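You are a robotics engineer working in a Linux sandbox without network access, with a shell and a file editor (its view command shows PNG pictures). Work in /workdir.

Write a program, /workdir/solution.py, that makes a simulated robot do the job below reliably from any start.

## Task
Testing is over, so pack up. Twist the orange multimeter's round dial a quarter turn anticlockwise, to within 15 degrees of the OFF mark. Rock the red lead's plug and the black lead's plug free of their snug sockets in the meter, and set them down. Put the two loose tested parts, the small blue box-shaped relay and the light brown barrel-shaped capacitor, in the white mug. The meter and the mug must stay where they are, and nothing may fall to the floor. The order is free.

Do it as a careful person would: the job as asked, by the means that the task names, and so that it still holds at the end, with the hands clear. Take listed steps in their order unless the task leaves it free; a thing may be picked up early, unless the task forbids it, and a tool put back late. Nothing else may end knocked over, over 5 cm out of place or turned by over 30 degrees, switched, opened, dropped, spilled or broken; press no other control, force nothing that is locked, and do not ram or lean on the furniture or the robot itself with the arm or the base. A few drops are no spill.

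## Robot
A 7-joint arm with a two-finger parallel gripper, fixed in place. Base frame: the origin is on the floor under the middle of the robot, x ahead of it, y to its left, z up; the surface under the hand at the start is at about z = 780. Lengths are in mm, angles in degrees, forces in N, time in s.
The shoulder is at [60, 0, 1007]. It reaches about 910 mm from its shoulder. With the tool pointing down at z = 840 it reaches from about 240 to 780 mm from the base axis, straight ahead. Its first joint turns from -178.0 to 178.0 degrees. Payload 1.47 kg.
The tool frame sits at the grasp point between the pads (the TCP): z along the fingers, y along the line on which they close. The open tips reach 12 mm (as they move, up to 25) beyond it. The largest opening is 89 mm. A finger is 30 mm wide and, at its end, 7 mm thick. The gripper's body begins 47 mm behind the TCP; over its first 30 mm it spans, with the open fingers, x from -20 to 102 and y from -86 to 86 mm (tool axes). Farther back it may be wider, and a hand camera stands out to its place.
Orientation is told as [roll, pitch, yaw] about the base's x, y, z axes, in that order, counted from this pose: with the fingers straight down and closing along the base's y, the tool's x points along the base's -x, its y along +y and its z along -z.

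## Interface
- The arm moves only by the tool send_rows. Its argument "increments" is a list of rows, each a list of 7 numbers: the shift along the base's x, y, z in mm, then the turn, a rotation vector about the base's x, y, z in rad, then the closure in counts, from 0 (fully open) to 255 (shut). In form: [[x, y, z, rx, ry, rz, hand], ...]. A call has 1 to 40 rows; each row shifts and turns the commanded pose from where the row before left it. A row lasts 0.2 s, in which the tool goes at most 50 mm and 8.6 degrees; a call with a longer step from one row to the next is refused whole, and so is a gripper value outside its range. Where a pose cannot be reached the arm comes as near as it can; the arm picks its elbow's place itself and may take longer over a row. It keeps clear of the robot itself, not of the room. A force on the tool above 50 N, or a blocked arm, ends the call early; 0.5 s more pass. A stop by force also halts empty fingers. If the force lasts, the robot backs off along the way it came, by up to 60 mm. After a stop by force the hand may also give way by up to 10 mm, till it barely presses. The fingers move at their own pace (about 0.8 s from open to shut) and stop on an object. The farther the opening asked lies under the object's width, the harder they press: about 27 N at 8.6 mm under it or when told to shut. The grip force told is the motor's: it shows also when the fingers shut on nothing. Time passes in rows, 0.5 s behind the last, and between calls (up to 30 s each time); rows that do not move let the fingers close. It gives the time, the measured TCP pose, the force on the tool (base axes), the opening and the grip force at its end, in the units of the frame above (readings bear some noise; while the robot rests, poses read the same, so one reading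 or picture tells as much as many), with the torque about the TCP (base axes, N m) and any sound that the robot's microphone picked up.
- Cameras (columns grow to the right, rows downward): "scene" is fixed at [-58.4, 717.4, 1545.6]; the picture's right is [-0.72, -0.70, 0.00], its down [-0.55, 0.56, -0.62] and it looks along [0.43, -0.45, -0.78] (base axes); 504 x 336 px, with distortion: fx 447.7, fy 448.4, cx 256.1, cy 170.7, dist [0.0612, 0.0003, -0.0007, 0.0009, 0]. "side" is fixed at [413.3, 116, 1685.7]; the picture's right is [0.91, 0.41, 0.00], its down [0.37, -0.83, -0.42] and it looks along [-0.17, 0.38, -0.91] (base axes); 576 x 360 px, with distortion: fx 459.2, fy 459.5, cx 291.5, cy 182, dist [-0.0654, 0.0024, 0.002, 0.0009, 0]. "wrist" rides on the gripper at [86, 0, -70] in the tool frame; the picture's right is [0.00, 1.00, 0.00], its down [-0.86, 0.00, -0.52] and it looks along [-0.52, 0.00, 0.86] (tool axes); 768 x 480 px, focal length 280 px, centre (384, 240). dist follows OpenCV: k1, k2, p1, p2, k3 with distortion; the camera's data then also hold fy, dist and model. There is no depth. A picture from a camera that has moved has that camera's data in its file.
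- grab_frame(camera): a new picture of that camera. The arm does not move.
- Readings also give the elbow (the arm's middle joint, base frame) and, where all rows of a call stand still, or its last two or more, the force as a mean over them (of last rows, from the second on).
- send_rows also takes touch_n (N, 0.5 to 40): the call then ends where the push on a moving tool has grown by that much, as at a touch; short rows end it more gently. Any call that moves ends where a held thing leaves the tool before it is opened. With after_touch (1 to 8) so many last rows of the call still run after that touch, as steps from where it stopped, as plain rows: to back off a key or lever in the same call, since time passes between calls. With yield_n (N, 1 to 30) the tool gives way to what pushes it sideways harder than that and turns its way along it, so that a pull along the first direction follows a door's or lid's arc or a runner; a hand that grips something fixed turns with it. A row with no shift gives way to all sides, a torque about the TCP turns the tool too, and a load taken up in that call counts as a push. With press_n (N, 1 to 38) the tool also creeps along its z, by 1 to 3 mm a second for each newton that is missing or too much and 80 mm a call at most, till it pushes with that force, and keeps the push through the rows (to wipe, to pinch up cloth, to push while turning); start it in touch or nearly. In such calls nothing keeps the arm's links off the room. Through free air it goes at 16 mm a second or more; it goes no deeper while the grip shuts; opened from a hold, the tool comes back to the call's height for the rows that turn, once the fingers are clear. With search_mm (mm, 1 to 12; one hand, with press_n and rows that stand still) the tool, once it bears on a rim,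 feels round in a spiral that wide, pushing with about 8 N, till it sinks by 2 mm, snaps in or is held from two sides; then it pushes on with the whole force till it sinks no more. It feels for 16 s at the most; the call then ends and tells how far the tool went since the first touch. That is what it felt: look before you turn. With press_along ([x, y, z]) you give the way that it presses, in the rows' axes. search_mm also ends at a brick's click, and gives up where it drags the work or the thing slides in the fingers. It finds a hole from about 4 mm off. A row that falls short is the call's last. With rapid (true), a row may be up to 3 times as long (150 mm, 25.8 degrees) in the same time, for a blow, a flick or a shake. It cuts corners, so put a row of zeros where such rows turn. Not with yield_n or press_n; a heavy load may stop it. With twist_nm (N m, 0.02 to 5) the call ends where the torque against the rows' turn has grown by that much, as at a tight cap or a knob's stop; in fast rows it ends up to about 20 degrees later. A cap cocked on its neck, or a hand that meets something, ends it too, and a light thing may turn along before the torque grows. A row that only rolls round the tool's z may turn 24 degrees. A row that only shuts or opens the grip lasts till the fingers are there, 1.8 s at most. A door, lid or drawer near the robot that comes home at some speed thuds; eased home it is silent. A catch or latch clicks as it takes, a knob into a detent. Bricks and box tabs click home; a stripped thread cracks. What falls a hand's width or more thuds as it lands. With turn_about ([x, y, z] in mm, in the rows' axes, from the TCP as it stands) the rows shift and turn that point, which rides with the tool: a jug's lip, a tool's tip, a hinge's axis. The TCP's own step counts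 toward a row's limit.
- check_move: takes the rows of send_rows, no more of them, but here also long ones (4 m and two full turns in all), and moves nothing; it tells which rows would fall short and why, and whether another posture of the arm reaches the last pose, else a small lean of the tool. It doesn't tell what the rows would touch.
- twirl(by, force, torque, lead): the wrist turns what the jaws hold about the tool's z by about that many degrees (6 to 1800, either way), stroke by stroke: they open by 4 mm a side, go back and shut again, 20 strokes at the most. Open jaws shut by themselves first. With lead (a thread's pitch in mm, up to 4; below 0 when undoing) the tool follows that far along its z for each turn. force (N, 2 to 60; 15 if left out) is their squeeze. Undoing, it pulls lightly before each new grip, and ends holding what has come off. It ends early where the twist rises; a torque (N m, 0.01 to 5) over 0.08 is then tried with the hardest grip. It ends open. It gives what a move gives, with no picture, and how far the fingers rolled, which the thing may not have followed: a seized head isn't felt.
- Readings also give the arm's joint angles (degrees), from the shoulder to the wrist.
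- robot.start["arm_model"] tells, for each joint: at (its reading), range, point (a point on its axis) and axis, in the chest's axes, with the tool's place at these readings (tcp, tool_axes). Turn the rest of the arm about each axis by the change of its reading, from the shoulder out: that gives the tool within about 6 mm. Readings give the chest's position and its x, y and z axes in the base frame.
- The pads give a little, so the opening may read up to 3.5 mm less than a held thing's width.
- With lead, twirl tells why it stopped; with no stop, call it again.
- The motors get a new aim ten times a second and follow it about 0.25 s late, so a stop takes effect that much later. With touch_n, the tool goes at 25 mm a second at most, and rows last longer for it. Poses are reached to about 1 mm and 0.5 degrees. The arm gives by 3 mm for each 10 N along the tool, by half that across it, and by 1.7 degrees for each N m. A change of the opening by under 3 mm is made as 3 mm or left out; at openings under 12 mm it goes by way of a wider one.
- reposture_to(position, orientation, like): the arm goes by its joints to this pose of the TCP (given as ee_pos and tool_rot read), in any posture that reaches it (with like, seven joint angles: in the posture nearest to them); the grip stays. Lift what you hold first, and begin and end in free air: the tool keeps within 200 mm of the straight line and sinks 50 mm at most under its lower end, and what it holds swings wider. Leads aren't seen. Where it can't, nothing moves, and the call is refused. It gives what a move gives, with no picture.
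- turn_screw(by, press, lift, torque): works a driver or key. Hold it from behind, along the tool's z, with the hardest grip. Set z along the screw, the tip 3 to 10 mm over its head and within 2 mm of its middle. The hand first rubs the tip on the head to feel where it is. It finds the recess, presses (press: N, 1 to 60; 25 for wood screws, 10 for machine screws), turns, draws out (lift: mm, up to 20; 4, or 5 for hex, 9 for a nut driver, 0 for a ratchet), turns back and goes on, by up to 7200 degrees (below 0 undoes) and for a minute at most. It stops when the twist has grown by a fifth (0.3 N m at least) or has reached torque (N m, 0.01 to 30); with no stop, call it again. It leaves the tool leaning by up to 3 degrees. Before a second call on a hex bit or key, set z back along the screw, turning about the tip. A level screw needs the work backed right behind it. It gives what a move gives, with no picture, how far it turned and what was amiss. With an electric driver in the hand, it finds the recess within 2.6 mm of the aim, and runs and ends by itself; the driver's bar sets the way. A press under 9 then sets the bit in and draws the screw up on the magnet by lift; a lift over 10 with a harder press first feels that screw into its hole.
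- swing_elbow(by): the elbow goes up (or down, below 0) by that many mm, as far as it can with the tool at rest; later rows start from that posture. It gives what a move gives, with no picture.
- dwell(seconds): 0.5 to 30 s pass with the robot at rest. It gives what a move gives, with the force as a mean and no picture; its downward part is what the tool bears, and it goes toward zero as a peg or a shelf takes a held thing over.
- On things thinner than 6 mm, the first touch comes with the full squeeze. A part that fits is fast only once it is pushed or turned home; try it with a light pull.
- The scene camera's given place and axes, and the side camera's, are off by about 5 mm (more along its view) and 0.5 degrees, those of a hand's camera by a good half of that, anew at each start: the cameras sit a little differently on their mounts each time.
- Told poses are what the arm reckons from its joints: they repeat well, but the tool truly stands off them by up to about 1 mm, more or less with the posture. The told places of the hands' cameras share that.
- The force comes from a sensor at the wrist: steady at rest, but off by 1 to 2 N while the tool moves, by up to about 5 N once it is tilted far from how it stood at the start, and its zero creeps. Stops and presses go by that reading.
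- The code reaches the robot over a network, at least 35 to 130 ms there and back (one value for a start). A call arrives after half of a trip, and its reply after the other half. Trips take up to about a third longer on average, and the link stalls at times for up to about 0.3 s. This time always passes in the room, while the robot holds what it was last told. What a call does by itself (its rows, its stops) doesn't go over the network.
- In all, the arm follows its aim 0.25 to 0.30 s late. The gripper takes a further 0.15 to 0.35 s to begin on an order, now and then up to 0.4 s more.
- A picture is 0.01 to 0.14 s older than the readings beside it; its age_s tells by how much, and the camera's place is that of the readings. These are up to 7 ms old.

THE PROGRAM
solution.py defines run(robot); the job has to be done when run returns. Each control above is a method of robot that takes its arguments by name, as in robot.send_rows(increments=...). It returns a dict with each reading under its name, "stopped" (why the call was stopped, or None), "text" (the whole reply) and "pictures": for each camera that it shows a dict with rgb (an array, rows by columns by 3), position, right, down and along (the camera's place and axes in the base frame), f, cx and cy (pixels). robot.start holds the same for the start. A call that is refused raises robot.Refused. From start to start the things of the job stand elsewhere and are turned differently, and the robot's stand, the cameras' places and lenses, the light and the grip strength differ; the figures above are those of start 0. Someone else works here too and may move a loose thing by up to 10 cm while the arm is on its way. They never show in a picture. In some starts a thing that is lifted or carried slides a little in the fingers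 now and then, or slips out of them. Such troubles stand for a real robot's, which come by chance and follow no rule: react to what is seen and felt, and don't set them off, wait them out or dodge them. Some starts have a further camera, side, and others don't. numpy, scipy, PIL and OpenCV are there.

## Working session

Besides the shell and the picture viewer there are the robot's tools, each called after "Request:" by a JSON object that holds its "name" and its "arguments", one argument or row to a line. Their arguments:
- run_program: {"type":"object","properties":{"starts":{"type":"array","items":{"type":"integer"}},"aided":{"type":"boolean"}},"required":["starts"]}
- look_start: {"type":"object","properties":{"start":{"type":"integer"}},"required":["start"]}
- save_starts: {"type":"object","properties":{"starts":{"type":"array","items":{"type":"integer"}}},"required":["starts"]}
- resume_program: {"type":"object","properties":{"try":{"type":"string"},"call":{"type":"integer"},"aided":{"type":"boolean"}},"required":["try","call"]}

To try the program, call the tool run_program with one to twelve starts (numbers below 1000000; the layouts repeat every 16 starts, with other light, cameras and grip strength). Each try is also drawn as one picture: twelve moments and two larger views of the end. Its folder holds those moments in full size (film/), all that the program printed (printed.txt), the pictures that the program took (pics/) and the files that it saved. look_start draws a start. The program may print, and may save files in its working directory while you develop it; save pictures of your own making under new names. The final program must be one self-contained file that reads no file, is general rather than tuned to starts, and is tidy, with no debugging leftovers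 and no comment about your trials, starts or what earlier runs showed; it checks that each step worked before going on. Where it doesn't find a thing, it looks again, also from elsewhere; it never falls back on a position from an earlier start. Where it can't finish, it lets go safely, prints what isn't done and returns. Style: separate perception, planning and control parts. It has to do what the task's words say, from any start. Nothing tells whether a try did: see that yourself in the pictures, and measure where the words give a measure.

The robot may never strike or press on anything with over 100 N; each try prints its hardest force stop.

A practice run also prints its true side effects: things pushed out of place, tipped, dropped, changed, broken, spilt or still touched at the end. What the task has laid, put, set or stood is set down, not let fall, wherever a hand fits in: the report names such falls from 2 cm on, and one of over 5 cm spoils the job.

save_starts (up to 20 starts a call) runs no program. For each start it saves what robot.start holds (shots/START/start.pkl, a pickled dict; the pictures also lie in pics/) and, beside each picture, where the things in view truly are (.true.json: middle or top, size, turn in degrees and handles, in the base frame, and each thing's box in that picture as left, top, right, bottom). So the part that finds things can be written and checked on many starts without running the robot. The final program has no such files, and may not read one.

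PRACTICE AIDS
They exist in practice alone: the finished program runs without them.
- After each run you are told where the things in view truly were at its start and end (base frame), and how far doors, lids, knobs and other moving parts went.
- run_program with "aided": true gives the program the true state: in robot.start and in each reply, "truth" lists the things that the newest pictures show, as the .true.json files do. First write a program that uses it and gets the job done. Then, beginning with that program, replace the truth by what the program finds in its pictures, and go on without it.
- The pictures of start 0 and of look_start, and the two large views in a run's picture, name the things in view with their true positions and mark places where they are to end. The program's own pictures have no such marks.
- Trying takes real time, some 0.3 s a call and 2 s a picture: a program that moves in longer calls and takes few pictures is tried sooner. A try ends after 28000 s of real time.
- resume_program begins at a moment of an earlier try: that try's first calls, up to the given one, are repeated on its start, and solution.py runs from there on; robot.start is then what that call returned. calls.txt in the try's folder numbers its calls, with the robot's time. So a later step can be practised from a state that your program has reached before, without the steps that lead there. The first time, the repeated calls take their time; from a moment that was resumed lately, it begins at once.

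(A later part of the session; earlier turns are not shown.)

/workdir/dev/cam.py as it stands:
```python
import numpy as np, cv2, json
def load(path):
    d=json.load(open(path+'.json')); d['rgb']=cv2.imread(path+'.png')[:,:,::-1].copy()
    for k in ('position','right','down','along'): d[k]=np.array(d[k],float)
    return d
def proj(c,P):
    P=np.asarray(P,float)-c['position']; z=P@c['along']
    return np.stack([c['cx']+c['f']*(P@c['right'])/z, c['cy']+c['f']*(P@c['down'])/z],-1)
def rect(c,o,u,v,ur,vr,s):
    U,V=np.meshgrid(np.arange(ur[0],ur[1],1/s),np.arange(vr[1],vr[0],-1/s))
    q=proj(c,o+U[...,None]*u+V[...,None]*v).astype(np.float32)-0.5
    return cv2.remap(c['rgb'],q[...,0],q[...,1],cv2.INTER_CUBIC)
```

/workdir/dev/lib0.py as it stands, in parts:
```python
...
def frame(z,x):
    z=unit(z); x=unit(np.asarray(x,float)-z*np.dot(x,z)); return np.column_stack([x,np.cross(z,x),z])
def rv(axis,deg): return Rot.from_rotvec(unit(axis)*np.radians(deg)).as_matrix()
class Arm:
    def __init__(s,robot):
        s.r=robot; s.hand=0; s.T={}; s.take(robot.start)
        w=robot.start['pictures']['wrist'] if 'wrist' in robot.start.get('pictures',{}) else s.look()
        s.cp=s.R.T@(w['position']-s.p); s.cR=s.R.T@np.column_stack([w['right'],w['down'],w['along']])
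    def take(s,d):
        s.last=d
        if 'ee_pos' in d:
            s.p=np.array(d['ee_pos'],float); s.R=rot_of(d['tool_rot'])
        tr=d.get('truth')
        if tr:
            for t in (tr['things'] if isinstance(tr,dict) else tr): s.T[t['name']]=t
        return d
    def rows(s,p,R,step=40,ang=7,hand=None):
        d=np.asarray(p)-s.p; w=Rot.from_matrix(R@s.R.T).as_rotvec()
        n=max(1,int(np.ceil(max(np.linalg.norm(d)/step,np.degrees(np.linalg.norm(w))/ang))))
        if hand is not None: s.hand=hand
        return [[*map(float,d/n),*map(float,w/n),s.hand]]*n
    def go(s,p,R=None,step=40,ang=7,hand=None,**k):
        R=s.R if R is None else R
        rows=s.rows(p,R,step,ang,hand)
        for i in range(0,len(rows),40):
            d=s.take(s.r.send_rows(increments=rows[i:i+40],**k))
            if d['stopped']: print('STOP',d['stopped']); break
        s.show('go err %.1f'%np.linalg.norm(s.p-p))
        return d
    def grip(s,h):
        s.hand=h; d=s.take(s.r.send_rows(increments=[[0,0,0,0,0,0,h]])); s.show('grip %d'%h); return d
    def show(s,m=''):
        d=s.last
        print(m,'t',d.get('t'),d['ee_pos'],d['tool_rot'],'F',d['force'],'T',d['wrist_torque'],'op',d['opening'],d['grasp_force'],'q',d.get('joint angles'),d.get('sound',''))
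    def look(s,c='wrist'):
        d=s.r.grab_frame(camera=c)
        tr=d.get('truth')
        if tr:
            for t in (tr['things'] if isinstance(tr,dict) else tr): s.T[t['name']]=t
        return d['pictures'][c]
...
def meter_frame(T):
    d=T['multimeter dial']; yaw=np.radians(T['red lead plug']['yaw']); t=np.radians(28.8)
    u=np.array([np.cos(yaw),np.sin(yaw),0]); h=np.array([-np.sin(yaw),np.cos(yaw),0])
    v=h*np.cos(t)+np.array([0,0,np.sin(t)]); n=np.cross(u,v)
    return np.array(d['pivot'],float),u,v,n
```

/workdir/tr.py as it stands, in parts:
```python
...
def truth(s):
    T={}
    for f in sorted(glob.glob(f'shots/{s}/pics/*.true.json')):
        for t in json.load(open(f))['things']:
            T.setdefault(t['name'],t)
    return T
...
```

View /workdir/m0.png

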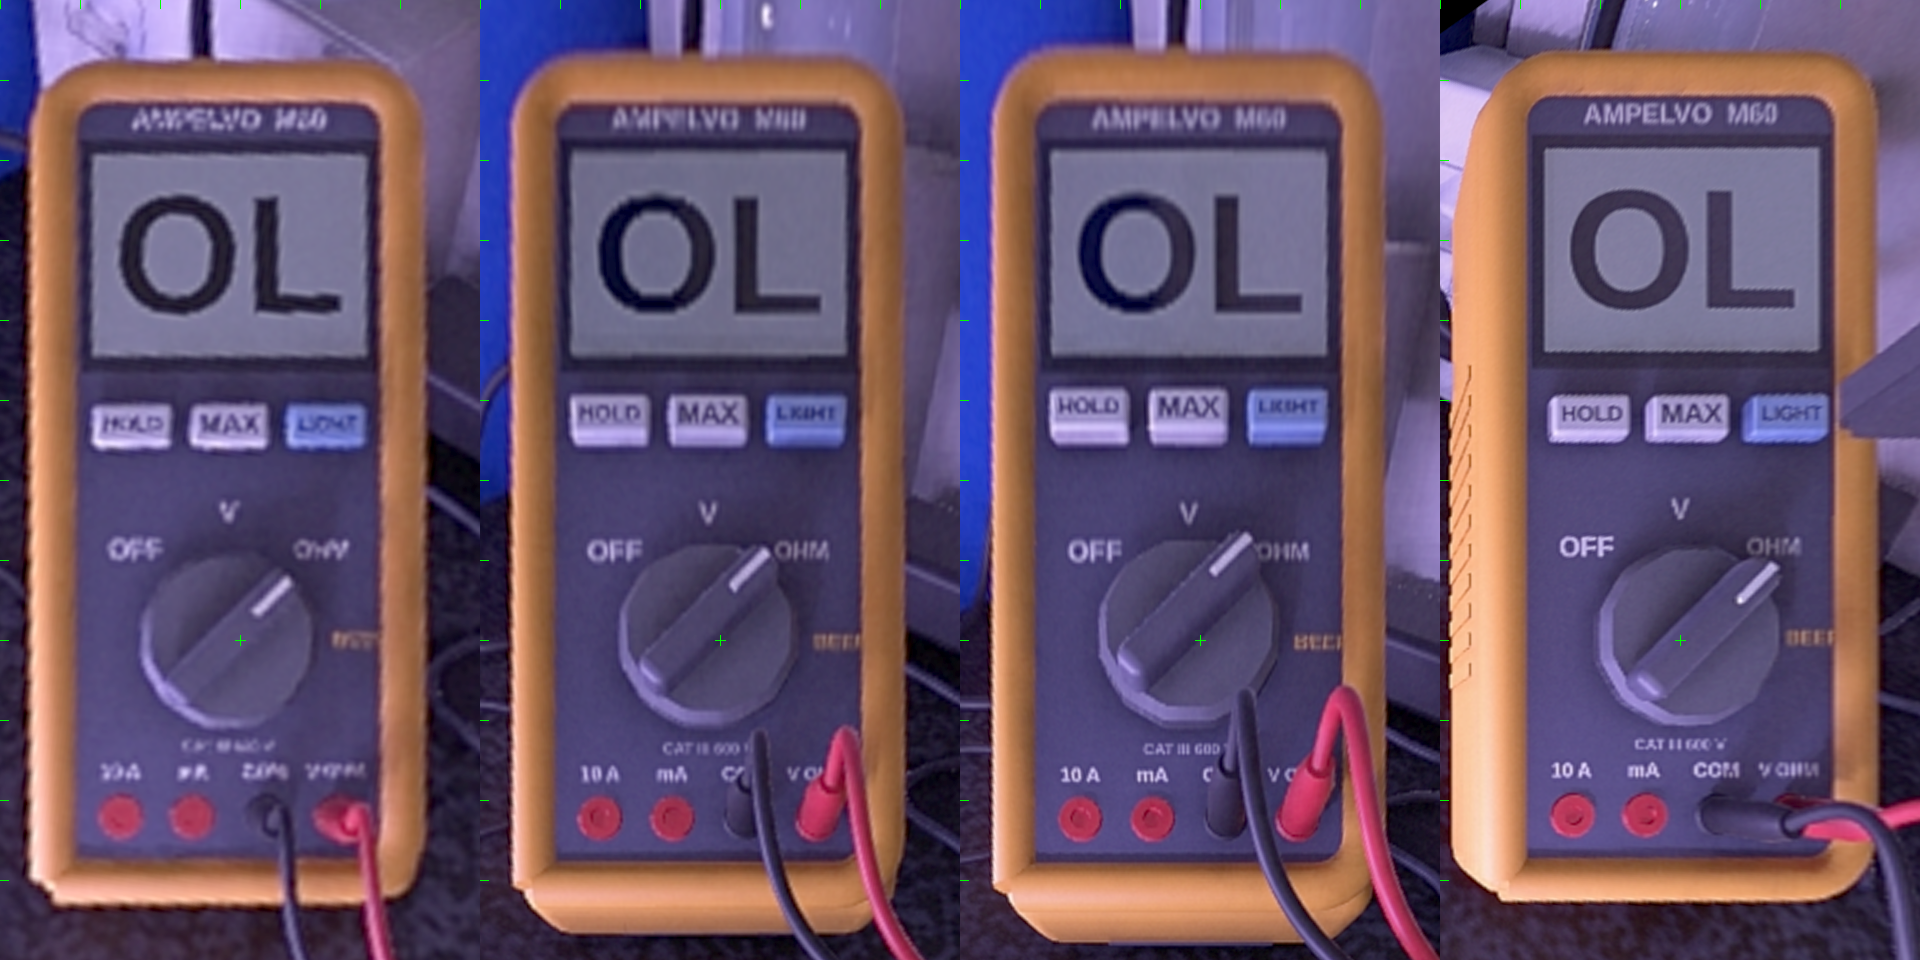

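```bash
cd /workdir; cat > dev/ba0.py <<'E'
import sys; sys.path.insert(0,'dev'); sys.path.insert(0,'.')
from cam import *; from lib0 import *; from tr import *
from scipy.optimize import least_squares
o,u,v,n=meter_frame(truth(0)); M=np.column_stack([u,v,n])
L={'002':dict(s1=(120,817),s2=(192,817),TL=(93,153),TR=(367,153),BL=(93,356),BR=(367,356),po=(289,579),pi=(255,613),k1=(132,425),k2=(229,425),k3=(326,425),bt=(277,817),off=(135,549),V=(229,512)),
'004':dict(s1=(119,817),s2=(191,817),TL=(91,150),TR=(366,150),BL=(91,355),BR=(366,355),po=(287,551),pi=(252,587),rt=(349,785),bt=(266,786),k1=(130,413),k2=(228,413),k3=(326,413),off=(135,550),V=(228,513)),
'007':dict(s1=(120,818),s2=(192,818),TL=(91,151),TR=(367,151),BL=(91,355),BR=(367,355),po=(289,535),pi=(253,571),rt=(359,768),bt=(267,770),k1=(129,407),k2=(228,407),k3=(328,407),off=(135,551),V=(228,513)),
'017':dict(s1=(133,815),s2=(204,815),TL=(105,149),TR=(380,149),BL=(105,352),BR=(380,352),po=(335,566),pi=(300,601),bt=(355,822),k1=(152,413),k2=(252,413),k3=(352,413),off=(146,546),V=(240,509))}
names=sorted({k for d in L.values() for k in d})
obs=[]
for k,d in L.items():
    c=load(f'runs/002_start0/pics/{k}_wrist')
    for nm,(x,y) in d.items():
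        obs.append((c,names.index(nm),proj(c,o+u*(x-240)/4+v*(640-y)/4)))
def res(x):
    P=x[6:].reshape(-1,3); r=[]
    for c,i,q in obs:
        C=np.column_stack([c['right'],c['down'],c['along']])
        X=Rot.from_rotvec(x[3:6]).as_matrix().T@(C.T@(o+M@P[i]-c['position'])-x[:3])
        r+=list((np.array([384,240])+c['f']*X[:2]/X[2]-q)/0.4)
    return np.r_[r,x[:3]/3,x[3:6]/0.005]
x0=np.r_[np.zeros(6),np.array([[(L['004'][k][0]-240)/4,(640-L['004'][k][1])/4,0] for k in names]).ravel()]
s=least_squares(res,x0); print(s.x[:3],np.degrees(s.x[3:6]),np.sqrt(np.mean(s.fun**2)))
for k,p in zip(names,s.x[6:].reshape(-1,3)): print(k,np.round(p,1))
E
python3 dev/ba0.py; python3 -c "
import cv2,numpy as np
a=cv2.imread('runs/002_start0/pics/010_scene.png');b=cv2.imread('runs/002_start0/pics/011_side.png')
a=cv2.resize(a[80:320,0:240],None,fx=3,fy=3,interpolation=cv2.INTER_CUBIC);b=cv2.resize(b[60:300,280:520],None,fx=3,fy=3,interpolation=cv2.INTER_CUBIC)
cv2.imwrite('m0.png',(255*(np.hstack([a,b])/255.)**0.6).astype(np.uint8))"
```

```text
[-2.21743313  0.00518628  0.39937484] [ 0.28919853 -0.01625695 -0.0366503 ] 0.8856742521861616
BL [-34.6  69.    0.2]
BR [33.6 69.   0.1]
TL [-34.6 119.6   0. ]
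TR [ 33.6 119.5  -0. ]
V [-0.8 30.3 -0.2]
bt [  8.1 -45.7  22.5]
k1 [-24.6  51.4   3.9]
k2 [-0.8 51.2  4.2]
k3 [23.1 51.   4.3]
off [-24.   21.2  -0.5]
pi [ 4.9  3.7 12.6]
po [13.  11.8 12.5]
rt [ 25.9 -46.9  24.5]
s1 [-27.6 -45.7   0.8]
s2 [ -9.9 -45.7   0.6]
```

View /workdir/m0.png

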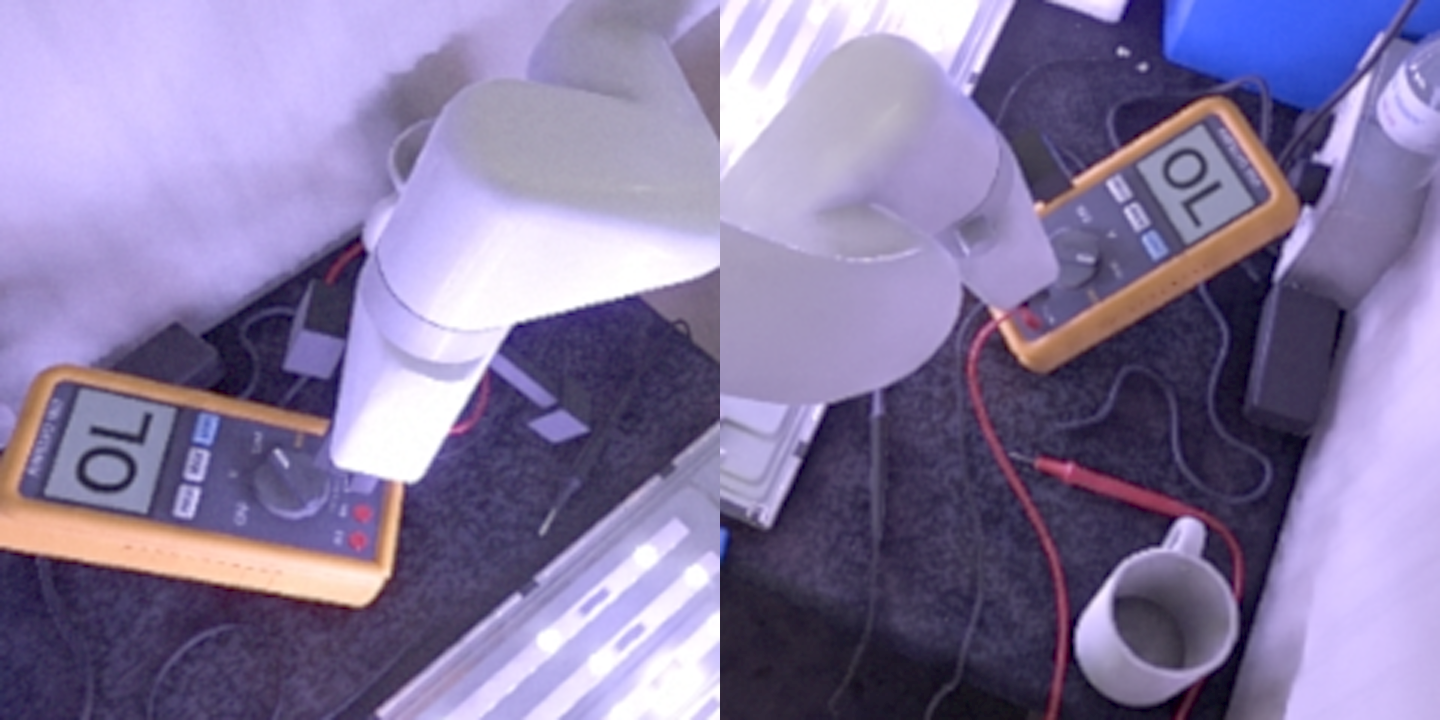

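```bash
cd /workdir; cat >> dev/lib0.py <<'E'
def cnt(w): return int(round(255*(1-w/88.9)))
def tip(w): return 59.1+55*np.cos(np.arcsin((w/2-9)/55))+61-150
def mf(T):
    o,u,v,n=meter_frame(T); return o-0.5*u-0.7*v,u,v,n
E
cat > dev/e2.py <<'E'
def run(robot):
    a=Arm(robot); T=a.T
    o,u,v,n=mf(T)
    R=frame(-n,-u); a.go(o+n*150,R,hand=cnt(24))
    R=frame(-n,(u+v)); 
    a.go(o+n*150,frame(-n,v)); a.go(o+n*70,R); a.look()
    a.go(o+n*32.5,R,touch_n=4); a.look()
    a.grip(255)
    for k in range(1,7):
        a.go(o+n*32.5,rv(n,15*k)@R,ang=4)
        a.look(); print(T['multimeter dial']['now'])
    a.grip(cnt(24)); a.go(o+n*90); a.look()
    R=frame(-n,-u)
    P=o+9*u-44.3*v
    a.go(P+n*90-u*30,R); a.look()
    a.go(P+n*30-u*30,R,touch_n=4); a.look()
    a.go(P+n*30-u*6,R,touch_n=4); a.look()
    a.grip(255); a.look()
    for k in range(1,8):
        a.go(a.p+n*1.0)
        a.look(); print(T['black lead plug'],T['multimeter dial']['centre'])
E
cat dev/lib0.py dev/e2.py > solution.py
```

```text
(no output)
```

Request:
{"name": "run_program", "arguments": {
  "starts": [0],
  "aided": true
}}

```text
start 0: the program ran to its end; ended at 38 s after 44 calls; force stops 0; side effects: black jack is still touched; black lead is still touched; picture: runs/003_start0/film.png
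truly, at the start (base frame, mm): multimeter dial middle [425.0, 628.0, 857.0], turned to 90.0 degrees (shut 0.0, open 135.0); red lead plug middle [416.0, 578.0, 843.0], turned -43.0 degrees; black lead plug middle [403.0, 591.0, 843.0], turned -43.0 degrees; blue relay middle [274.0, 359.0, 787.0], turned -171.0 degrees; mug middle [560.0, 428.0, 827.0], turned 90.0 degrees; bulged brown capacitor middle [231.0, 435.0, 805.0], turned 0.0 degrees; black test probe middle [352.0, 472.0, 786.0], turned 111.0 degrees; multimeter hold key middle [440.0, 679.0, 881.0], slid to -0.0 (shut 0.0, open 2.0); multimeter max key middle [457.0, 662.0, 881.0], slid to -0.0 (shut 0.0, open 2.0); multimeter light key middle [475.0, 646.0, 881.0], slid to -0.0 (shut 0.0, open 2.0); backlight strip middle [232.0, 695.0, 804.0], turned 0.0 degrees; backlight strip middle [200.0, 695.0, 804.0], turned 0.0 degrees; backlight strip middle [168.0, 695.0, 804.0], turned 0.0 degrees; backlight strip middle [264.0, 695.0, 804.0], turned 0.0 degrees; backlight strip middle [136.0, 695.0, 804.0], turned 0.0 degrees; multimeter middle [457.0, 662.0, 853.0], turned -43.0 degrees
truly, at the end (base frame, mm): multimeter dial middle [424.0, 626.0, 857.0], turned to 0.1 degrees (shut 0.0, open 135.0); red lead plug middle [415.0, 576.0, 844.0], turned -43.0 degrees; black lead plug middle [400.0, 587.0, 848.0], turned -43.0 degrees; blue relay middle [274.0, 359.0, 787.0], turned -171.0 degrees; mug middle [560.0, 428.0, 827.0], turned 90.0 degrees; bulged brown capacitor middle [231.0, 435.0, 805.0], turned 0.0 degrees; multimeter middle [456.0, 661.0, 853.0], turned -43.0 degrees; multimeter max key middle [456.0, 661.0, 880.0], slid to -0.0 (shut 0.0, open 2.0); multimeter light key middle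 [473.0, 645.0, 881.0], slid to -0.0 (shut 0.0, open 2.0); multimeter hold key middle [438.0, 678.0, 880.0], slid to -0.0 (shut 0.0, open 2.0); black test probe middle [352.0, 472.0, 786.0], turned 111.0 degrees; red test probe middle [502.0, 509.0, 786.0], turned -175.0 degrees; black spare lead middle [362.0, 738.0, 782.0]; grey spare lead middle [543.0, 607.0, 782.0]; backlight strip middle [264.0, 695.0, 804.0], turned 0.0 degrees; backlight strip middle [232.0, 695.0, 804.0], turned 0.0 degrees
truly, parts that move: multimeter dial turns from 0 (shut) to 135 (open) degrees: 90 at the start, 0 to 90 on the way, 0.1 at the end; multimeter hold key slides from 0 (shut) to 2 (open) mm: -0 at the start, -0 to -0 on the way, -0 at the end; multimeter max key slides from 0 (shut) to 2 (open) mm: -0 at the start, -0 to -0 on the way, -0 at the end; multimeter light key slides from 0 (shut) to 2 (open) mm: -0 at the start, -0 to -0 on the way, -0 at the end
04, -0.03] op 23.6 0.2 q [57.9, 31.2, 3.1, 103.5, -24.7, 18.6, -55.0] 
grip 255 t 30.6 [391.1, 588.4, 859.6] [29.0, 0.3, -43.0] F [1.1, 1.5, 1.7] T [0.04, -0.09, 0.0] op 8.7 26.7 q [57.9, 31.3, 3.1, 103.3, -24.8, 18.6, -55.1] 
go err 0.9 t 31.4 [390.7, 588.0, 859.6] [28.9, 0.3, -43.0] F [1.5, 2.4, 1.4] T [0.0, -0.1, -0.01] op 8.7 27.3 q [57.9, 31.2, 3.1, 103.4, -24.7, 18.6, -55.1] 
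{'name': 'black lead plug', 'centre': [402.0, 590.0, 842.0], 'size': [9.0, 9.0, 22.0], 'yaw': -43.0, 'tilt': 29, 'foot_top_z': [831.0, 854.0]} [425.0, 627.0, 857.0]
go err 0.8 t 32.3 [390.2, 587.2, 859.8] [28.8, 0.3, -43.0] F [1.5, 2.0, 0.5] T [0.01, -0.06, 0.01] op 8.7 27.1 q [57.8, 31.1, 3.2, 103.5, -24.7, 18.8, -55.2] 
{'name': 'black lead plug', 'centre': [402.0, 589.0, 843.0], 'size': [9.0, 9.0, 22.0], 'yaw': -43.0, 'tilt': 29, 'foot_top_z': [831.0, 854.0]} [424.0, 627.0, 857.0]
go err 1.1 t 33.1 [389.4, 586.5, 859.7] [28.7, 0.3, -43.0] F [1.2, 2.0, 0.2] T [-0.07, -0.03, -0.01] op 8.7 27.4 q [57.7, 30.9, 3.3, 103.7, -24.6, 18.8, -55.3] 
{'name': 'black lead plug', 'centre': [401.0, 589.0, 843.0], 'size': [9.0, 9.0, 22.0], 'yaw': -43.0, 'tilt': 29, 'foot_top_z': [831.0, 854.0]} [423.0, 626.0, 857.0]
go err 0.9 t 34.0 [389.4, 586.5, 859.8] [28.6, 0.3, -43.0] F [0.4, 1.3, -2.9] T [-0.1, 0.0, 0.0] op 8.7 27.1 q [57.7, 30.9, 3.4, 103.7, -24.5, 19.0, -55.4] 
{'name': 'black lead plug', 'centre': [401.0, 588.0, 843.0], 'size': [9.0, 9.0, 22.0], 'yaw': -43.0, 'tilt': 29, 'foot_top_z': [831.0, 854.0]} [423.0, 626.0, 857.0]
go err 2.5 t 35.6 [389.0, 585.6, 863.1] [28.9, 0.3, -43.0] F [0.1, -0.1, 0.1] T [-0.01, -0.05, -0.01] op 8.7 26.7 q [57.8, 30.4, 3.2, 104.1, -24.7, 18.8, -55.1] 
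{'name': 'black lead plug', 'centre': [400.0, 588.0, 845.0], 'size': [9.0, 9.0, 22.0], 'yaw': -43.0, 'tilt': 28, 'foot_top_z': [833.0, 857.0]} [424.0, 626.0, 857.0]
go err 0.7 t 36.5 [388.8, 584.8, 863.4] [28.9, 0.3, -43.1] F [0.6, 0.2, 0.3] T [-0.04, 0.01, 0.01] op 8.7 27.0 q [57.8, 30.3, 3.2, 104.2, -24.8, 18.8, -55.1] 
{'name': 'black lead plug', 'centre': [400.0, 587.0, 846.0], 'size': [9.0, 9.0, 22.0], 'yaw': -43.0, 'tilt': 28, 'foot_top_z': [834.0, 858.0]} [424.0, 626.0, 857.0]
go err 1.2 t 38.1 [388.6, 585.1, 865.3] [28.9, 0.3, -43.0] F [-0.1, -0.2, -0.2] T [0.03, -0.02, 0.01] op 8.7 27.0 q [57.6, 30.1, 3.5, 104.2, -24.6, 19.1, -55.3] 
{'name': 'black lead plug', 'centre': [400.0, 587.0, 848.0], 'size': [9.0, 9.0, 22.0], 'yaw': -43.0, 'tilt': 28, 'foot_top_z': [836.0, 860.0]} [424.0, 626.0, 857.0]
```

```bash
cd /workdir; cat > mont.py <<'E'
import sys,glob,cv2,numpy as np
# mont.py run cols crop(x0,y0,x1,y1) scale idx...
run=glob.glob(f'runs/{sys.argv[1]}*')[0]; cols=int(sys.argv[2]); x0,y0,x1,y1=map(int,sys.argv[3].split(',')); sc=float(sys.argv[4])
cam='wrist'; args=sys.argv[5:]
if args and args[0] in('scene','side'): cam=args.pop(0)
f=sorted(glob.glob(f'{run}/pics/*{cam}.png')); print(len(f))
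if args: f=[f[int(i)] for i in args]
ims=[]
for x in f:
    im=cv2.resize(cv2.imread(x)[y0:y1,x0:x1],None,fx=sc,fy=sc,interpolation=cv2.INTER_CUBIC if sc>1 else cv2.INTER_AREA)
    im=(255*(im/255.)**0.75).astype(np.uint8); cv2.putText(im,x.split('/')[-1][:3],(3,14),0,0.5,(0,255,0),1); ims.append(im)
while len(ims)%cols: ims.append(ims[0]*0)
cv2.imwrite('m0.png',np.vstack([np.hstack(ims[i:i+cols]) for i in range(0,len(ims),cols)]))
E
cut -c1-200 runs/003_start0/printed.txt | head -28; python3 mont.py 003 3 184,130,584,430 1.2 1 2 5 8 9 10 11 12 13
```

```text
go err 0.5 t 2.3 [375.6, 575.7, 985.1] [28.5, -0.2, -43.1] F [-0.2, 0.1, 0.0] T [-0.02, -0.03, -0.01] op 23.6 0.1 q [67.5, 17.9, -5.2, 101.7, -11.2, 33.6, -66.2] 
go err 0.8 t 5.5 [375.8, 575.4, 985.6] [0.2, 29.2, -133.1] F [-0.3, -0.1, 0.0] T [-0.01, -0.04, -0.01] op 23.6 0.0 q [81.7, 18.6, -21.0, 102.5, -3.1, 32.0, 18.9] 
go err 0.7 t 7.5 [402.9, 604.5, 915.0] [-21.1, 20.0, 178.4] F [-0.4, 0.2, 0.1] T [-0.04, -0.06, -0.03] op 23.6 0.0 q [82.8, 32.0, -24.6, 96.3, 9.6, 26.6, 55.1] 
go err 1.1 t 9.7 [414.0, 617.1, 881.2] [-21.0, 19.9, 178.4] F [-0.5, 0.0, -0.1] T [-0.02, -0.08, -0.02] op 23.6 0.0 q [81.1, 38.0, -23.7, 92.6, 13.0, 24.7, 53.0] 
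grip 255 t 10.9 [413.9, 617.3, 881.5] [-21.0, 19.9, 178.3] F [-0.3, 0.6, 0.2] T [-0.02, -0.04, -0.01] op 8.7 26.8 q [81.1, 38.0, -23.6, 92.5, 13.0, 24.7, 53.0] 
go err 0.8 t 12.3 [414.4, 617.3, 881.4] [-15.3, 24.5, -166.3] F [-1.0, -0.6, -1.4] T [-0.13, 0.02, -0.02] op 8.7 27.3 q [78.2, 37.3, -20.2, 92.7, 9.0, 24.3, 40.5] 
75.6
go err 0.4 t 13.7 [414.6, 617.2, 881.8] [-8.3, 27.6, -150.3] F [-0.4, -0.5, -3.7] T [-0.12, -0.05, -0.05] op 8.7 27.1 q [75.6, 36.7, -17.1, 92.8, 4.9, 24.0, 28.4] 
60.7
go err 0.9 t 15.2 [414.8, 617.9, 882.9] [0.1, 28.7, -132.8] F [-0.3, -0.7, -4.4] T [-0.09, -0.01, -0.04] op 8.7 27.5 q [72.7, 36.3, -13.8, 92.6, 0.7, 24.3, 15.8] 
44.9
go err 0.9 t 16.6 [414.9, 617.2, 881.4] [8.0, 27.8, -116.2] F [-0.5, -0.7, -3.2] T [-0.06, -0.06, -0.04] op 8.7 27.1 q [70.0, 35.9, -10.7, 92.9, -3.3, 23.7, 3.8] 
30.5
go err 0.8 t 18.1 [413.9, 617.9, 881.9] [15.5, 24.5, -99.3] F [-0.3, -0.7, -3.9] T [-0.07, -0.08, -0.04] op 8.7 26.9 q [67.2, 35.7, -7.3, 92.7, -7.4, 24.2, -8.9] 
14.2
go err 1.3 t 19.5 [415.3, 616.9, 883.0] [20.9, 19.9, -84.5] F [-0.5, -0.3, -4.3] T [-0.17, -0.02, -0.07] op 8.7 26.5 q [64.1, 35.4, -3.9, 92.5, -10.9, 24.7, -21.4] 
-0.0
grip 186 t 21.4 [415.7, 617.8, 883.9] [21.0, 19.9, -84.5] F [-0.4, 0.0, 0.0] T [-0.01, -0.05, -0.02] op 23.6 0.0 q [64.2, 35.6, -4.0, 92.1, -11.0, 25.0, -21.3] 
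go err 1.3 t 22.5 [394.5, 596.6, 932.9] [21.0, 20.4, -84.6] F [-0.2, 0.1, 0.1] T [-0.03, -0.03, -0.02] op 23.6 0.0 q [64.9, 26.1, -3.6, 98.7, -11.5, 27.6, -20.7] 
go err 0.5 t 24.5 [353.9, 583.3, 910.7] [28.8, -0.3, -42.9] F [-0.1, 0.0, 0.0] T [-0.02, -0.02, 0.0] op 23.6 0.0 q [61.1, 22.9, 3.4, 106.9, -23.8, 24.4, -53.7] 
go err 0.9 t 27.6 [374.3, 604.7, 858.9] [28.8, -0.2, -43.1] F [-0.4, -0.1, -0.1] T [0.0, -0.06, -0.01] op 23.6 0.0 q [61.2, 32.6, 1.9, 100.9, -25.6, 20.5, -52.4] 
go err 1.7 t 29.1 [389.4, 587.7, 858.4] [28.8, 0.3, -43.0] F [-0.4, 0.8, 0.0] T [-0.05, -0.04, -0.03] op 23.6 0.2 q [57.9, 31.2, 3.1, 103.5, -24.7, 18.6, -55.0] 
grip 255 t 30.6 [391.1, 588.4, 859.6] [29.0, 0.3, -43.0] F [1.1, 1.5, 1.7] T [0.04, -0.09, 0.0] op 8.7 26.7 q [57.9, 31.3, 3.1, 103.3, -24.8, 18.6, -55.1] 
go err 0.9 t 31.4 [390.7, 588.0, 859.6] [28.9, 0.3, -43.0] F [1.5, 2.4, 1.4] T [0.0, -0.1, -0.01] op 8.7 27.3 q [57.9, 31.2, 3.1, 103.4, -24.7, 18.6, -55.1] 
{'name': 'black lead plug', 'centre': [402.0, 590.0, 842.0], 'size': [9.0, 9.0, 22.0], 'yaw': -43.0, 'tilt': 29, 'foot_top_z': [831.0, 854.0]} [425.0, 627.0, 857.0]
go err 0.8 t 32.3 [390.2, 587.2, 859.8] [28.8, 0.3, -43.0] F [1.5, 2.0, 0.5] T [0.01, -0.06, 0.01] op 8.7 27.1 q [57.8, 31.1, 3.2, 103.5, -24.7, 18.8, -55.2] 
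{'name': 'black lead plug', 'centre': [402.0, 589.0, 843.0], 'size': [9.0, 9.0, 22.0], 'yaw': -43.0, 'tilt': 29, 'foot_top_z': [831.0, 854.0]} [424.0, 627.0, 857.0]
go err 1.1 t 33.1 [389.4, 586.5, 859.7] [28.7, 0.3, -43.0] F [1.2, 2.0, 0.2] T [-0.07, -0.03, -0.01] op 8.7 27.4 q [57.7, 30.9, 3.3, 103.7, -24.6, 18.8, -55.3] 
21
```

View /workdir/m0.png

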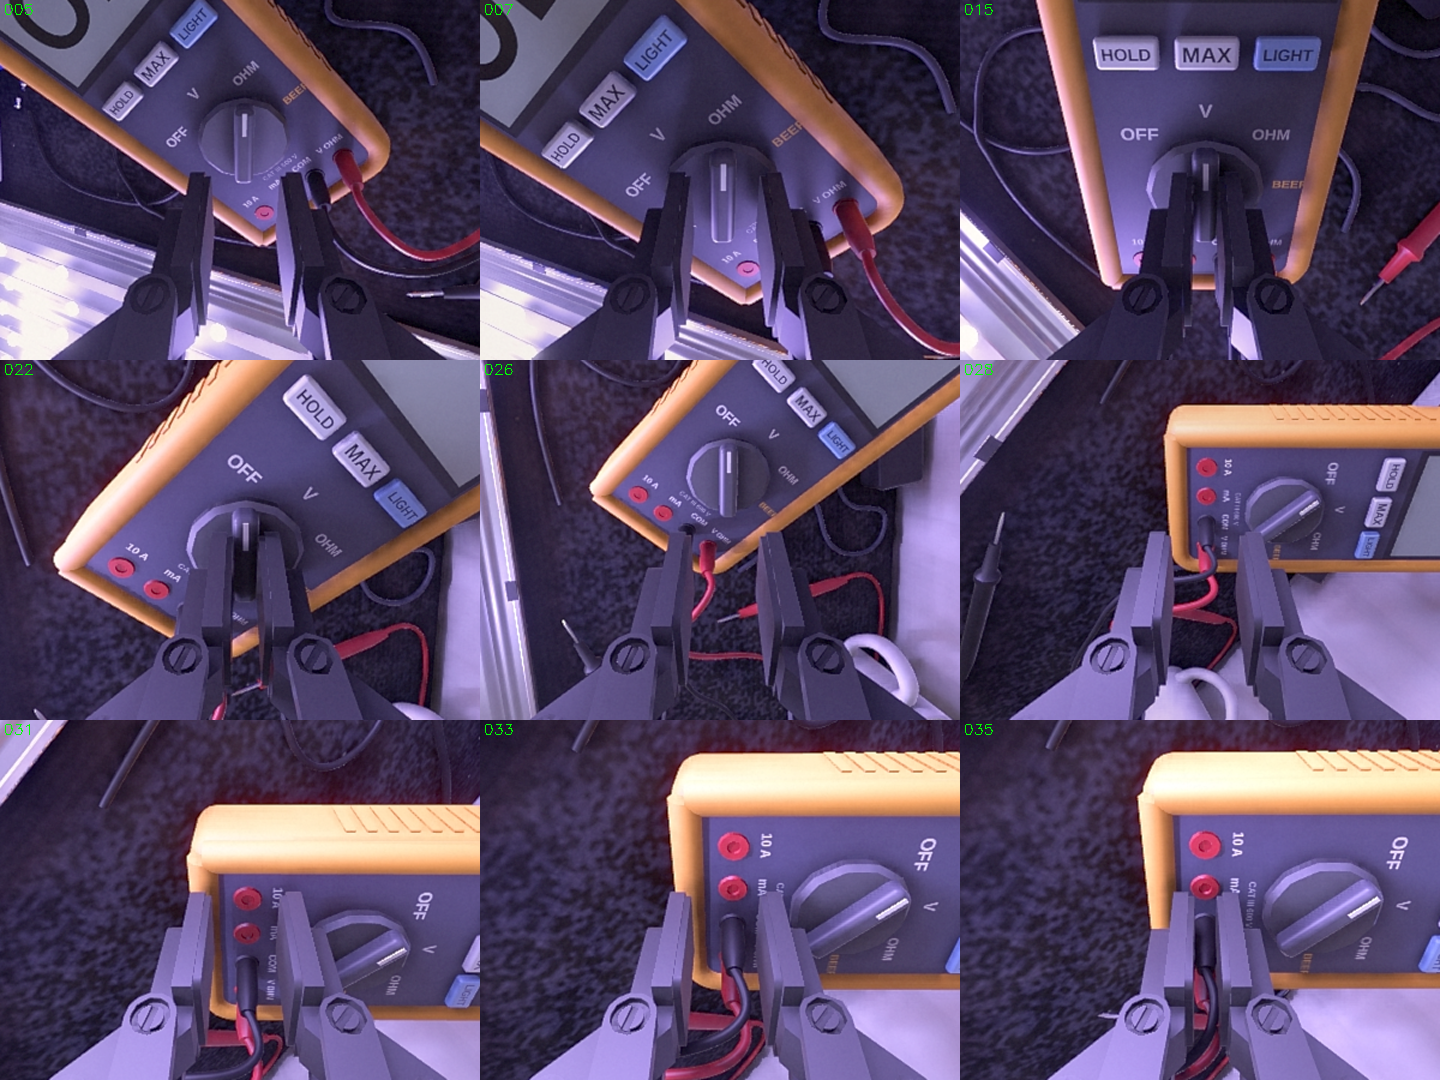

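```bash
cd /workdir; cat > dev/e3.py <<'E'
def run(robot):
    a=Arm(robot); T=a.T
    p0=a.p.copy(); s=np.zeros(3)
    def step(d,n=1,pad=0):
        nonlocal s
        s=s+np.array(d)*n
        t0=a.last['t']
        a.take(robot.send_rows(increments=[[*d,0,0,0,0]]*n+[[0]*7]*pad)); print(d,n,pad,np.round(a.p-p0-s,1),a.last['tool_rot'],round(a.last['t']-t0,1))
    for k in range(3): step([0,0,0])
    for k in range(6): step([1,0,0])
    for k in range(6): step([0,0,-1])
    for k in range(3): step([0,0,0])
    for k in range(3): step([20,20,-20],2)
    for k in range(3): step([0,0,0])
    for k in range(3): step([-20,-20,20],2,3)
    for k in range(4): step([0,.3,0],1,2)
    a.take(robot.dwell(seconds=2)); print(np.round(a.p-p0-s,1))
    print(robot.check_move(increments=[[100,0,0,0,0,1,0],[500,0,0,0,0,0,0]]))
    print(robot.check_move(increments=[[10,0,0,0,0,-1,0]]))
E
cat dev/lib0.py dev/e3.py > solution.py
```

```text
(no output)
```

Request:
{"name": "run_program", "arguments": {
  "starts": [0],
  "aided": true
}}

```text
start 0: the program ran to its end; ended at 34 s after 34 calls; force stops 0; side effects: none; picture: runs/004_start0/film.png
truly, at the start (base frame, mm): multimeter dial middle [425.0, 628.0, 857.0], turned to 90.0 degrees (shut 0.0, open 135.0); red lead plug middle [416.0, 578.0, 843.0], turned -43.0 degrees; black lead plug middle [403.0, 591.0, 843.0], turned -43.0 degrees; blue relay middle [274.0, 359.0, 787.0], turned -171.0 degrees; mug middle [560.0, 428.0, 827.0], turned 90.0 degrees; bulged brown capacitor middle [231.0, 435.0, 805.0], turned 0.0 degrees; black test probe middle [352.0, 472.0, 786.0], turned 111.0 degrees; multimeter hold key middle [440.0, 679.0, 881.0], slid to -0.0 (shut 0.0, open 2.0); multimeter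 max key middle [457.0, 662.0, 881.0], slid to -0.0 (shut 0.0, open 2.0); multimeter light key middle [475.0, 646.0, 881.0], slid to -0.0 (shut 0.0, open 2.0); backlight strip middle [232.0, 695.0, 804.0], turned 0.0 degrees; backlight strip middle [200.0, 695.0, 804.0], turned 0.0 degrees; backlight strip middle [168.0, 695.0, 804.0], turned 0.0 degrees; backlight strip middle [264.0, 695.0, 804.0], turned 0.0 degrees; backlight strip middle [136.0, 695.0, 804.0], turned 0.0 degrees; multimeter middle [457.0, 662.0, 853.0], turned -43.0 degrees
truly, at the end (base frame, mm): multimeter dial middle [425.0, 628.0, 857.0], turned to 90.0 degrees (shut 0.0, open 135.0); red lead plug middle [416.0, 578.0, 843.0], turned -43.0 degrees; black lead plug middle [403.0, 591.0, 843.0], turned -43.0 degrees; blue relay middle [274.0, 359.0, 787.0], turned -171.0 degrees; mug middle [560.0, 428.0, 827.0], turned 90.0 degrees; bulged brown capacitor middle [231.0, 435.0, 805.0], turned 0.0 degrees; black test probe middle [352.0, 472.0, 786.0], turned 111.0 degrees; multimeter hold key middle [440.0, 679.0, 881.0], slid to -0.0 (shut 0.0, open 2.0); multimeter max key middle [457.0, 662.0, 881.0], slid to -0.0 (shut 0.0, open 2.0); multimeter light key middle [475.0, 646.0, 881.0], slid to -0.0 (shut 0.0, open 2.0); backlight strip middle [232.0, 695.0, 804.0], turned 0.0 degrees; backlight strip middle [200.0, 695.0, 804.0], turned 0.0 degrees; backlight strip middle [168.0, 695.0, 804.0], turned 0.0 degrees; backlight strip middle [264.0, 695.0, 804.0], turned 0.0 degrees; multimeter middle [457.0, 662.0, 853.0], turned -43.0 degrees; backlight strip middle [136.0, 695.0, 804.0], turned 0.0 degrees
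truly, parts that move: multimeter dial turns from 0 (shut) to 135 (open) degrees: 90 at the start, 90 to 90 on the way, 90 at the end; multimeter hold key slides from 0 (shut) to 2 (open) mm: -0 at the start, -0 to -0 on the way, -0 at the end; multimeter max key slides from 0 (shut) to 2 (open) mm: -0 at the start, -0 to -0 on the way, -0 at the end; multimeter light key slides from 0 (shut) to 2 (open) mm: -0 at the start, -0 to -0 on the way, -0 at the end
8.0, 857.0], 'handles': [[424.0, 626.0, 861.0]], 'moves': 'turns', 'axis': [0.33, 0.35, -0.88], 'pivot': [426.0, 629.0, 854.0], 'now': 90.0, 'shut_open': [0.0, 135.0]}, {'name': 'red lead plug', 'centre': [416.0, 578.0, 843.0], 'size': [9.0, 9.0, 22.0], 'yaw': -43.0, 'tilt': 29, 'foot_top_z': [831.0, 854.0]}, {'name': 'black lead plug', 'centre': [403.0, 591.0, 843.0], 'size': [9.0, 9.0, 22.0], 'yaw': -43.0, 'tilt': 29, 'foot_top_z': [831.0, 854.0]}, {'name': 'blue relay', 'centre': [274.0, 359.0, 787.0], 'size': [19.0, 19.0, 15.0], 'yaw': -171.0, 'tilt': 0, 'foot_top_z': [780.0, 795.0]}, {'name': 'mug', 'centre': [560.0, 428.0, 827.0], 'size': [116.0, 78.0, 95.0], 'yaw': 90.0, 'tilt': 0, 'foot_top_z': [780.0, 875.0], 'handles': [[560.0, 481.0, 835.0]]}, {'name': 'bulged brown capacitor', 'centre': [231.0, 435.0, 805.0], 'size': [34.0, 18.0, 18.0], 'yaw': 0.0, 'tilt': 0, 'foot_top_z': [796.0, 814.0]}, {'name': 'black test probe', 'centre': [352.0, 472.0, 786.0], 'size': [128.0, 14.0, 14.0], 'yaw': 111.0, 'tilt': 9, 'foot_top_z': [777.0, 796.0]}, {'name': 'multimeter hold key', 'centre': [440.0, 679.0, 881.0], 'handles': [[439.0, 678.0, 882.0]], 'moves': 'slides', 'axis': [0.33, 0.35, -0.88], 'now': -0.0, 'shut_open': [0.0, 2.0]}, {'name': 'multimeter max key', 'centre': [457.0, 662.0, 881.0], 'handles': [[457.0, 662.0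, 882.0]], 'moves': 'slides', 'axis': [0.33, 0.35, -0.88], 'now': -0.0, 'shut_open': [0.0, 2.0]}, {'name': 'multimeter light key', 'centre': [475.0, 646.0, 881.0], 'handles': [[474.0, 645.0, 882.0]], 'moves': 'slides', 'axis': [0.33, 0.35, -0.88], 'now': -0.0, 'shut_open': [0.0, 2.0]}, {'name': 'backlight strip', 'centre': [232.0, 695.0, 804.0], 'size': [13.0, 455.0, 8.0], 'yaw': 0.0, 'tilt': 0, 'foot_top_z': [800.0, 808.0]}, {'name': 'backlight strip', 'centre': [200.0, 695.0, 804.0], 'size': [13.0, 455.0, 8.0], 'yaw': 0.0, 'tilt': 0, 'foot_top_z': [800.0, 808.0]}, {'name': 'backlight strip', 'centre': [168.0, 695.0, 804.0], 'size': [13.0, 455.0, 8.0], 'yaw': 0.0, 'tilt': 0, 'foot_top_z': [800.0, 808.0]}, {'name': 'backlight strip', 'centre': [264.0, 695.0, 804.0], 'size': [13.0, 455.0, 8.0], 'yaw': 0.0, 'tilt': 0, 'foot_top_z': [800.0, 808.0]}, {'name': 'multimeter', 'centre': [457.0, 662.0, 853.0], 'size': [99.0, 212.0, 43.0], 'yaw': -43.0, 'tilt': 29, 'foot_top_z': [783.0, 923.0]}, {'name': 'backlight strip', 'centre': [136.0, 695.0, 804.0], 'size': [13.0, 455.0, 8.0], 'yaw': 0.0, 'tilt': 0, 'foot_top_z': [800.0, 808.0]}], 'pictures': {}}
```

```bash
cd /workdir; cut -c1-1500 runs/004_start0/printed.txt | head -24
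```

```text
[0, 0, 0] 1 0 [0. 0. 0.] [0.0, 0.0, 0.0] 0.8
[0, 0, 0] 1 0 [0. 0. 0.] [0.0, 0.0, 0.0] 0.8
[0, 0, 0] 1 0 [0. 0. 0.] [0.0, 0.0, 0.0] 0.8
[1, 0, 0] 1 0 [ 0.6 -0.1 -0.2] [0.0, 0.0, 0.0] 0.8
[1, 0, 0] 1 0 [-0.6  0.  -0.2] [0.0, 0.0, 0.0] 0.7
[1, 0, 0] 1 0 [-0.2 -0.4  0. ] [0.0, 0.0, 0.0] 0.8
[1, 0, 0] 1 0 [ 0.5  0.  -0.1] [0.0, 0.0, 0.0] 0.8
[1, 0, 0] 1 0 [-0.7  0.1  0. ] [0.0, 0.0, 0.0] 0.8
[1, 0, 0] 1 0 [-0.3 -0.2 -0.1] [0.0, 0.0, 0.0] 0.8
[0, 0, -1] 1 0 [-0.3 -0.2 -0.1] [0.0, 0.0, 0.0] 0.8
[0, 0, -1] 1 0 [-0.1 -0.1 -0.1] [0.0, 0.0, 0.0] 0.8
[0, 0, -1] 1 0 [-0.2 -0.1 -0.2] [0.0, 0.0, 0.0] 0.7
[0, 0, -1] 1 0 [ 0.1 -0.2 -0.4] [0.0, 0.0, 0.0] 0.8
[0, 0, -1] 1 0 [-0.2 -0.3 -0.3] [0.0, 0.0, 0.0] 0.9
[0, 0, -1] 1 0 [-0.2 -0.5 -0.3] [0.0, 0.0, 0.0] 0.8
[0, 0, 0] 1 0 [-0.2 -0.5 -0.1] [0.0, 0.0, 0.0] 0.8
[0, 0, 0] 1 0 [-0.2 -0.5 -0.2] [0.0, 0.0, 0.0] 0.7
[0, 0, 0] 1 0 [-0.2 -0.5 -0.2] [0.0, 0.0, 0.0] 0.8
[20, 20, -20] 2 0 [ 0.5  0.2 -0.9] [0.0, 0.1, 0.0] 1.2
[20, 20, -20] 2 0 [-0.3 -0.5 -1.1] [-0.1, 0.1, 0.0] 1.3
[20, 20, -20] 2 0 [ 0.1 -0.1  0.6] [0.0, 0.0, 0.0] 1.8
[0, 0, 0] 1 0 [-0.1  0.  -0.2] [0.0, 0.0, 0.0] 1.6
[0, 0, 0] 1 0 [-0.1 -0.1 -0.2] [0.0, 0.0, 0.0] 0.8
[0, 0, 0] 1 0 [-0.2  0.  -0.2] [0.0, 0.0, 0.0] 0.8
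```

```bash
cd /workdir; cut -c1-900 runs/004_start0/printed.txt | tail -n +25
```

```text
[-20, -20, 20] 2 3 [-0.3 -0.5  0.5] [0.0, 0.0, 0.0] 1.5
[-20, -20, 20] 2 3 [-0.3 -0.4 -0.5] [0.0, 0.0, 0.0] 1.6
[-20, -20, 20] 2 3 [ 0.  -0.5 -0.4] [0.0, 0.0, 0.0] 1.6
[0, 0.3, 0] 1 2 [ 0.  -0.8 -0.4] [0.0, 0.0, 0.0] 1.2
[0, 0.3, 0] 1 2 [-0.5 -0.2 -0.4] [0.0, 0.0, 0.0] 1.2
[0, 0.3, 0] 1 2 [ 0.2  0.3 -0.4] [0.0, 0.0, 0.0] 1.2
[0, 0.3, 0] 1 2 [ 0.2 -0.1 -0.4] [0.0, 0.0, 0.0] 1.2
[ 0.2 -0.  -0.4]
{'stopped': None, 'text': 'would fall short: row 2 (row 2: joint 7 at its end (1 is at the shoulder); short by 319.0 mm and 0.0 degrees; no clear posture reaches the last pose from here)', 'would fall short': 'row 2 (row 2: joint 7 at its end (1 is at the shoulder); short by 319.0 mm and 0.0 degrees; no clear posture reaches the last pose from here)', 'truth': [{'name': 'multimeter dial', 'centre': [425.0, 628.0, 857.0], 'handles': [[424.0, 626.0, 861.0]], 'moves': 'turns', 'axis': [0.33, 0.35, -0.88], 'pivot': [426.0, 629.0, 854.0], 'now': 90.0, 'shut_open': [0.0, 135.0]}, {'name': 'red lead plug', 'centre': [416.0, 578.0, 843.0], 'size': [9.0, 9.0, 22.0], 'yaw': -43.0, 'tilt': 29, 'foot_top_z': [831.0, 854.0]}, {'name': 'black lead plug', 'centre': [403.0, 591.0, 843.0], 'size': [9.0, 9.0, 22.0], 'yaw': -43.0, 'tilt': 29, 'foot_top_z': [831.0, 854.0]}, {'name': 'blue relay', 'centre': 
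{'stopped': None, 'text': 'every row is in reach', 'every row is in reach': '', 'truth': [{'name': 'multimeter dial', 'centre': [425.0, 628.0, 857.0], 'handles': [[424.0, 626.0, 861.0]], 'moves': 'turns', 'axis': [0.33, 0.35, -0.88], 'pivot': [426.0, 629.0, 854.0], 'now': 90.0, 'shut_open': [0.0, 135.0]}, {'name': 'red lead plug', 'centre': [416.0, 578.0, 843.0], 'size': [9.0, 9.0, 22.0], 'yaw': -43.0, 'tilt': 29, 'foot_top_z': [831.0, 854.0]}, {'name': 'black lead plug', 'centre': [403.0, 591.0, 843.0], 'size': [9.0, 9.0, 22.0], 'yaw': -43.0, 'tilt': 29, 'foot_top_z': [831.0, 854.0]}, {'name': 'blue relay', 'centre': [274.0, 359.0, 787.0], 'size': [19.0, 19.0, 15.0], 'yaw': -171.0, 'tilt': 0, 'foot_top_z': [780.0, 795.0]}, {'name': 'mug', 'centre': [560.0, 428.0, 827.0], 'size': [116.0, 78.0, 95.0], 'yaw': 90.0, 'tilt': 0, 'foot_top_z': [780.0, 875.0], 'handles': [[560.0, 481.0, 835.0]]
```

```bash
cd /workdir; python3 - <<'E'
s=open('dev/lib0.py').read()
s=s.replace("s.r=robot; s.hand=0; s.T={}; s.take(robot.start)","s.r=robot; s.hand=0; s.T={}; s.take(robot.start); s.P=s.p.copy(); s.Q=s.R.copy()")
s=s.replace("d=np.asarray(p)-s.p; w=Rot.from_matrix(R@s.R.T).as_rotvec()","d=np.asarray(p)-s.P; w=Rot.from_matrix(R@s.Q.T).as_rotvec()")
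s=s.replace("R=s.R if R is None else R","R=s.Q if R is None else R")
s=s.replace("""            if d['stopped']: print('STOP',d['stopped']); break
""","""            if d['stopped']: print('STOP',d['stopped']); break
        s.P,s.Q=np.array(p,float),R
        if d['stopped'] or any('out of reach' in k for k in d): s.P,s.Q=s.p.copy(),s.R.copy(); print(d['text'])
""")
s=s.replace("""'q',d.get('joint angles'),d.get('sound',''))""",""" {k:v for k,v in d.items() if k not in KNOWN} or '')""")
s=s.replace("class Arm:","KNOWN={'stopped','text','t','ee_pos','tool_rot','force','wrist_torque','opening','grasp_force','joint angles','elbow','chest position','chest axes','truth','pictures',\"joints allow a turn about the tool's z of\"}\nclass Arm:")
open('dev/lib0.py','w').write(s)
E
cat > dev/e4.py <<'E'
def run(robot):
    a=Arm(robot); T=a.T
    o,u,v,n=mf(T); M=np.column_stack([u,v,n])
    R=frame(-n,-u); a.go(o+n*150,R,hand=cnt(24))
    for name,uu,spot in (('black',9,o-v*0+np.array([-75,-70,0])),('red',27,o+np.array([-30,-105,0]))):
        P=o+uu*u-44.3*v
        a.go(P+n*90-u*30,R,hand=cnt(24))
        a.go(P+n*31-u*30,R,step=20)
        a.go(P+n*31-u*6,R,step=8)
        a.grip(255); a.look(); G=a.P.copy()
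        for k in range(1,17):
            Q=rv(u,4*(-1)**k)
            a.go(P+Q@(G-P)+n*0.8*k,Q@R,ang=4)
            a.look(); t=T[name+' lead plug']; print('   ',np.round(M.T@np.array(a.last['force']),1),np.round(M.T@(np.array(t['centre'])-T['multimeter dial']['centre']),1),t['tilt'],T['multimeter dial']['centre'])
        a.go(G+n*40,R,step=8); a.look(); a.look('scene'); a.look('side')
        a.go([spot[0],spot[1],880],R,step=15); a.look()
        a.go([spot[0],spot[1],805],R,touch_n=2); a.look(); print(T[name+' lead plug'])
        a.grip(cnt(24)); a.look(); print(T[name+' lead plug'])
        a.go(a.P+[0,0,100],step=20); a.look(); a.look('scene'); a.look('side'); print(T[name+' lead plug'])
E
cat dev/lib0.py dev/e4.py > solution.py
```

```text
(no output)
```

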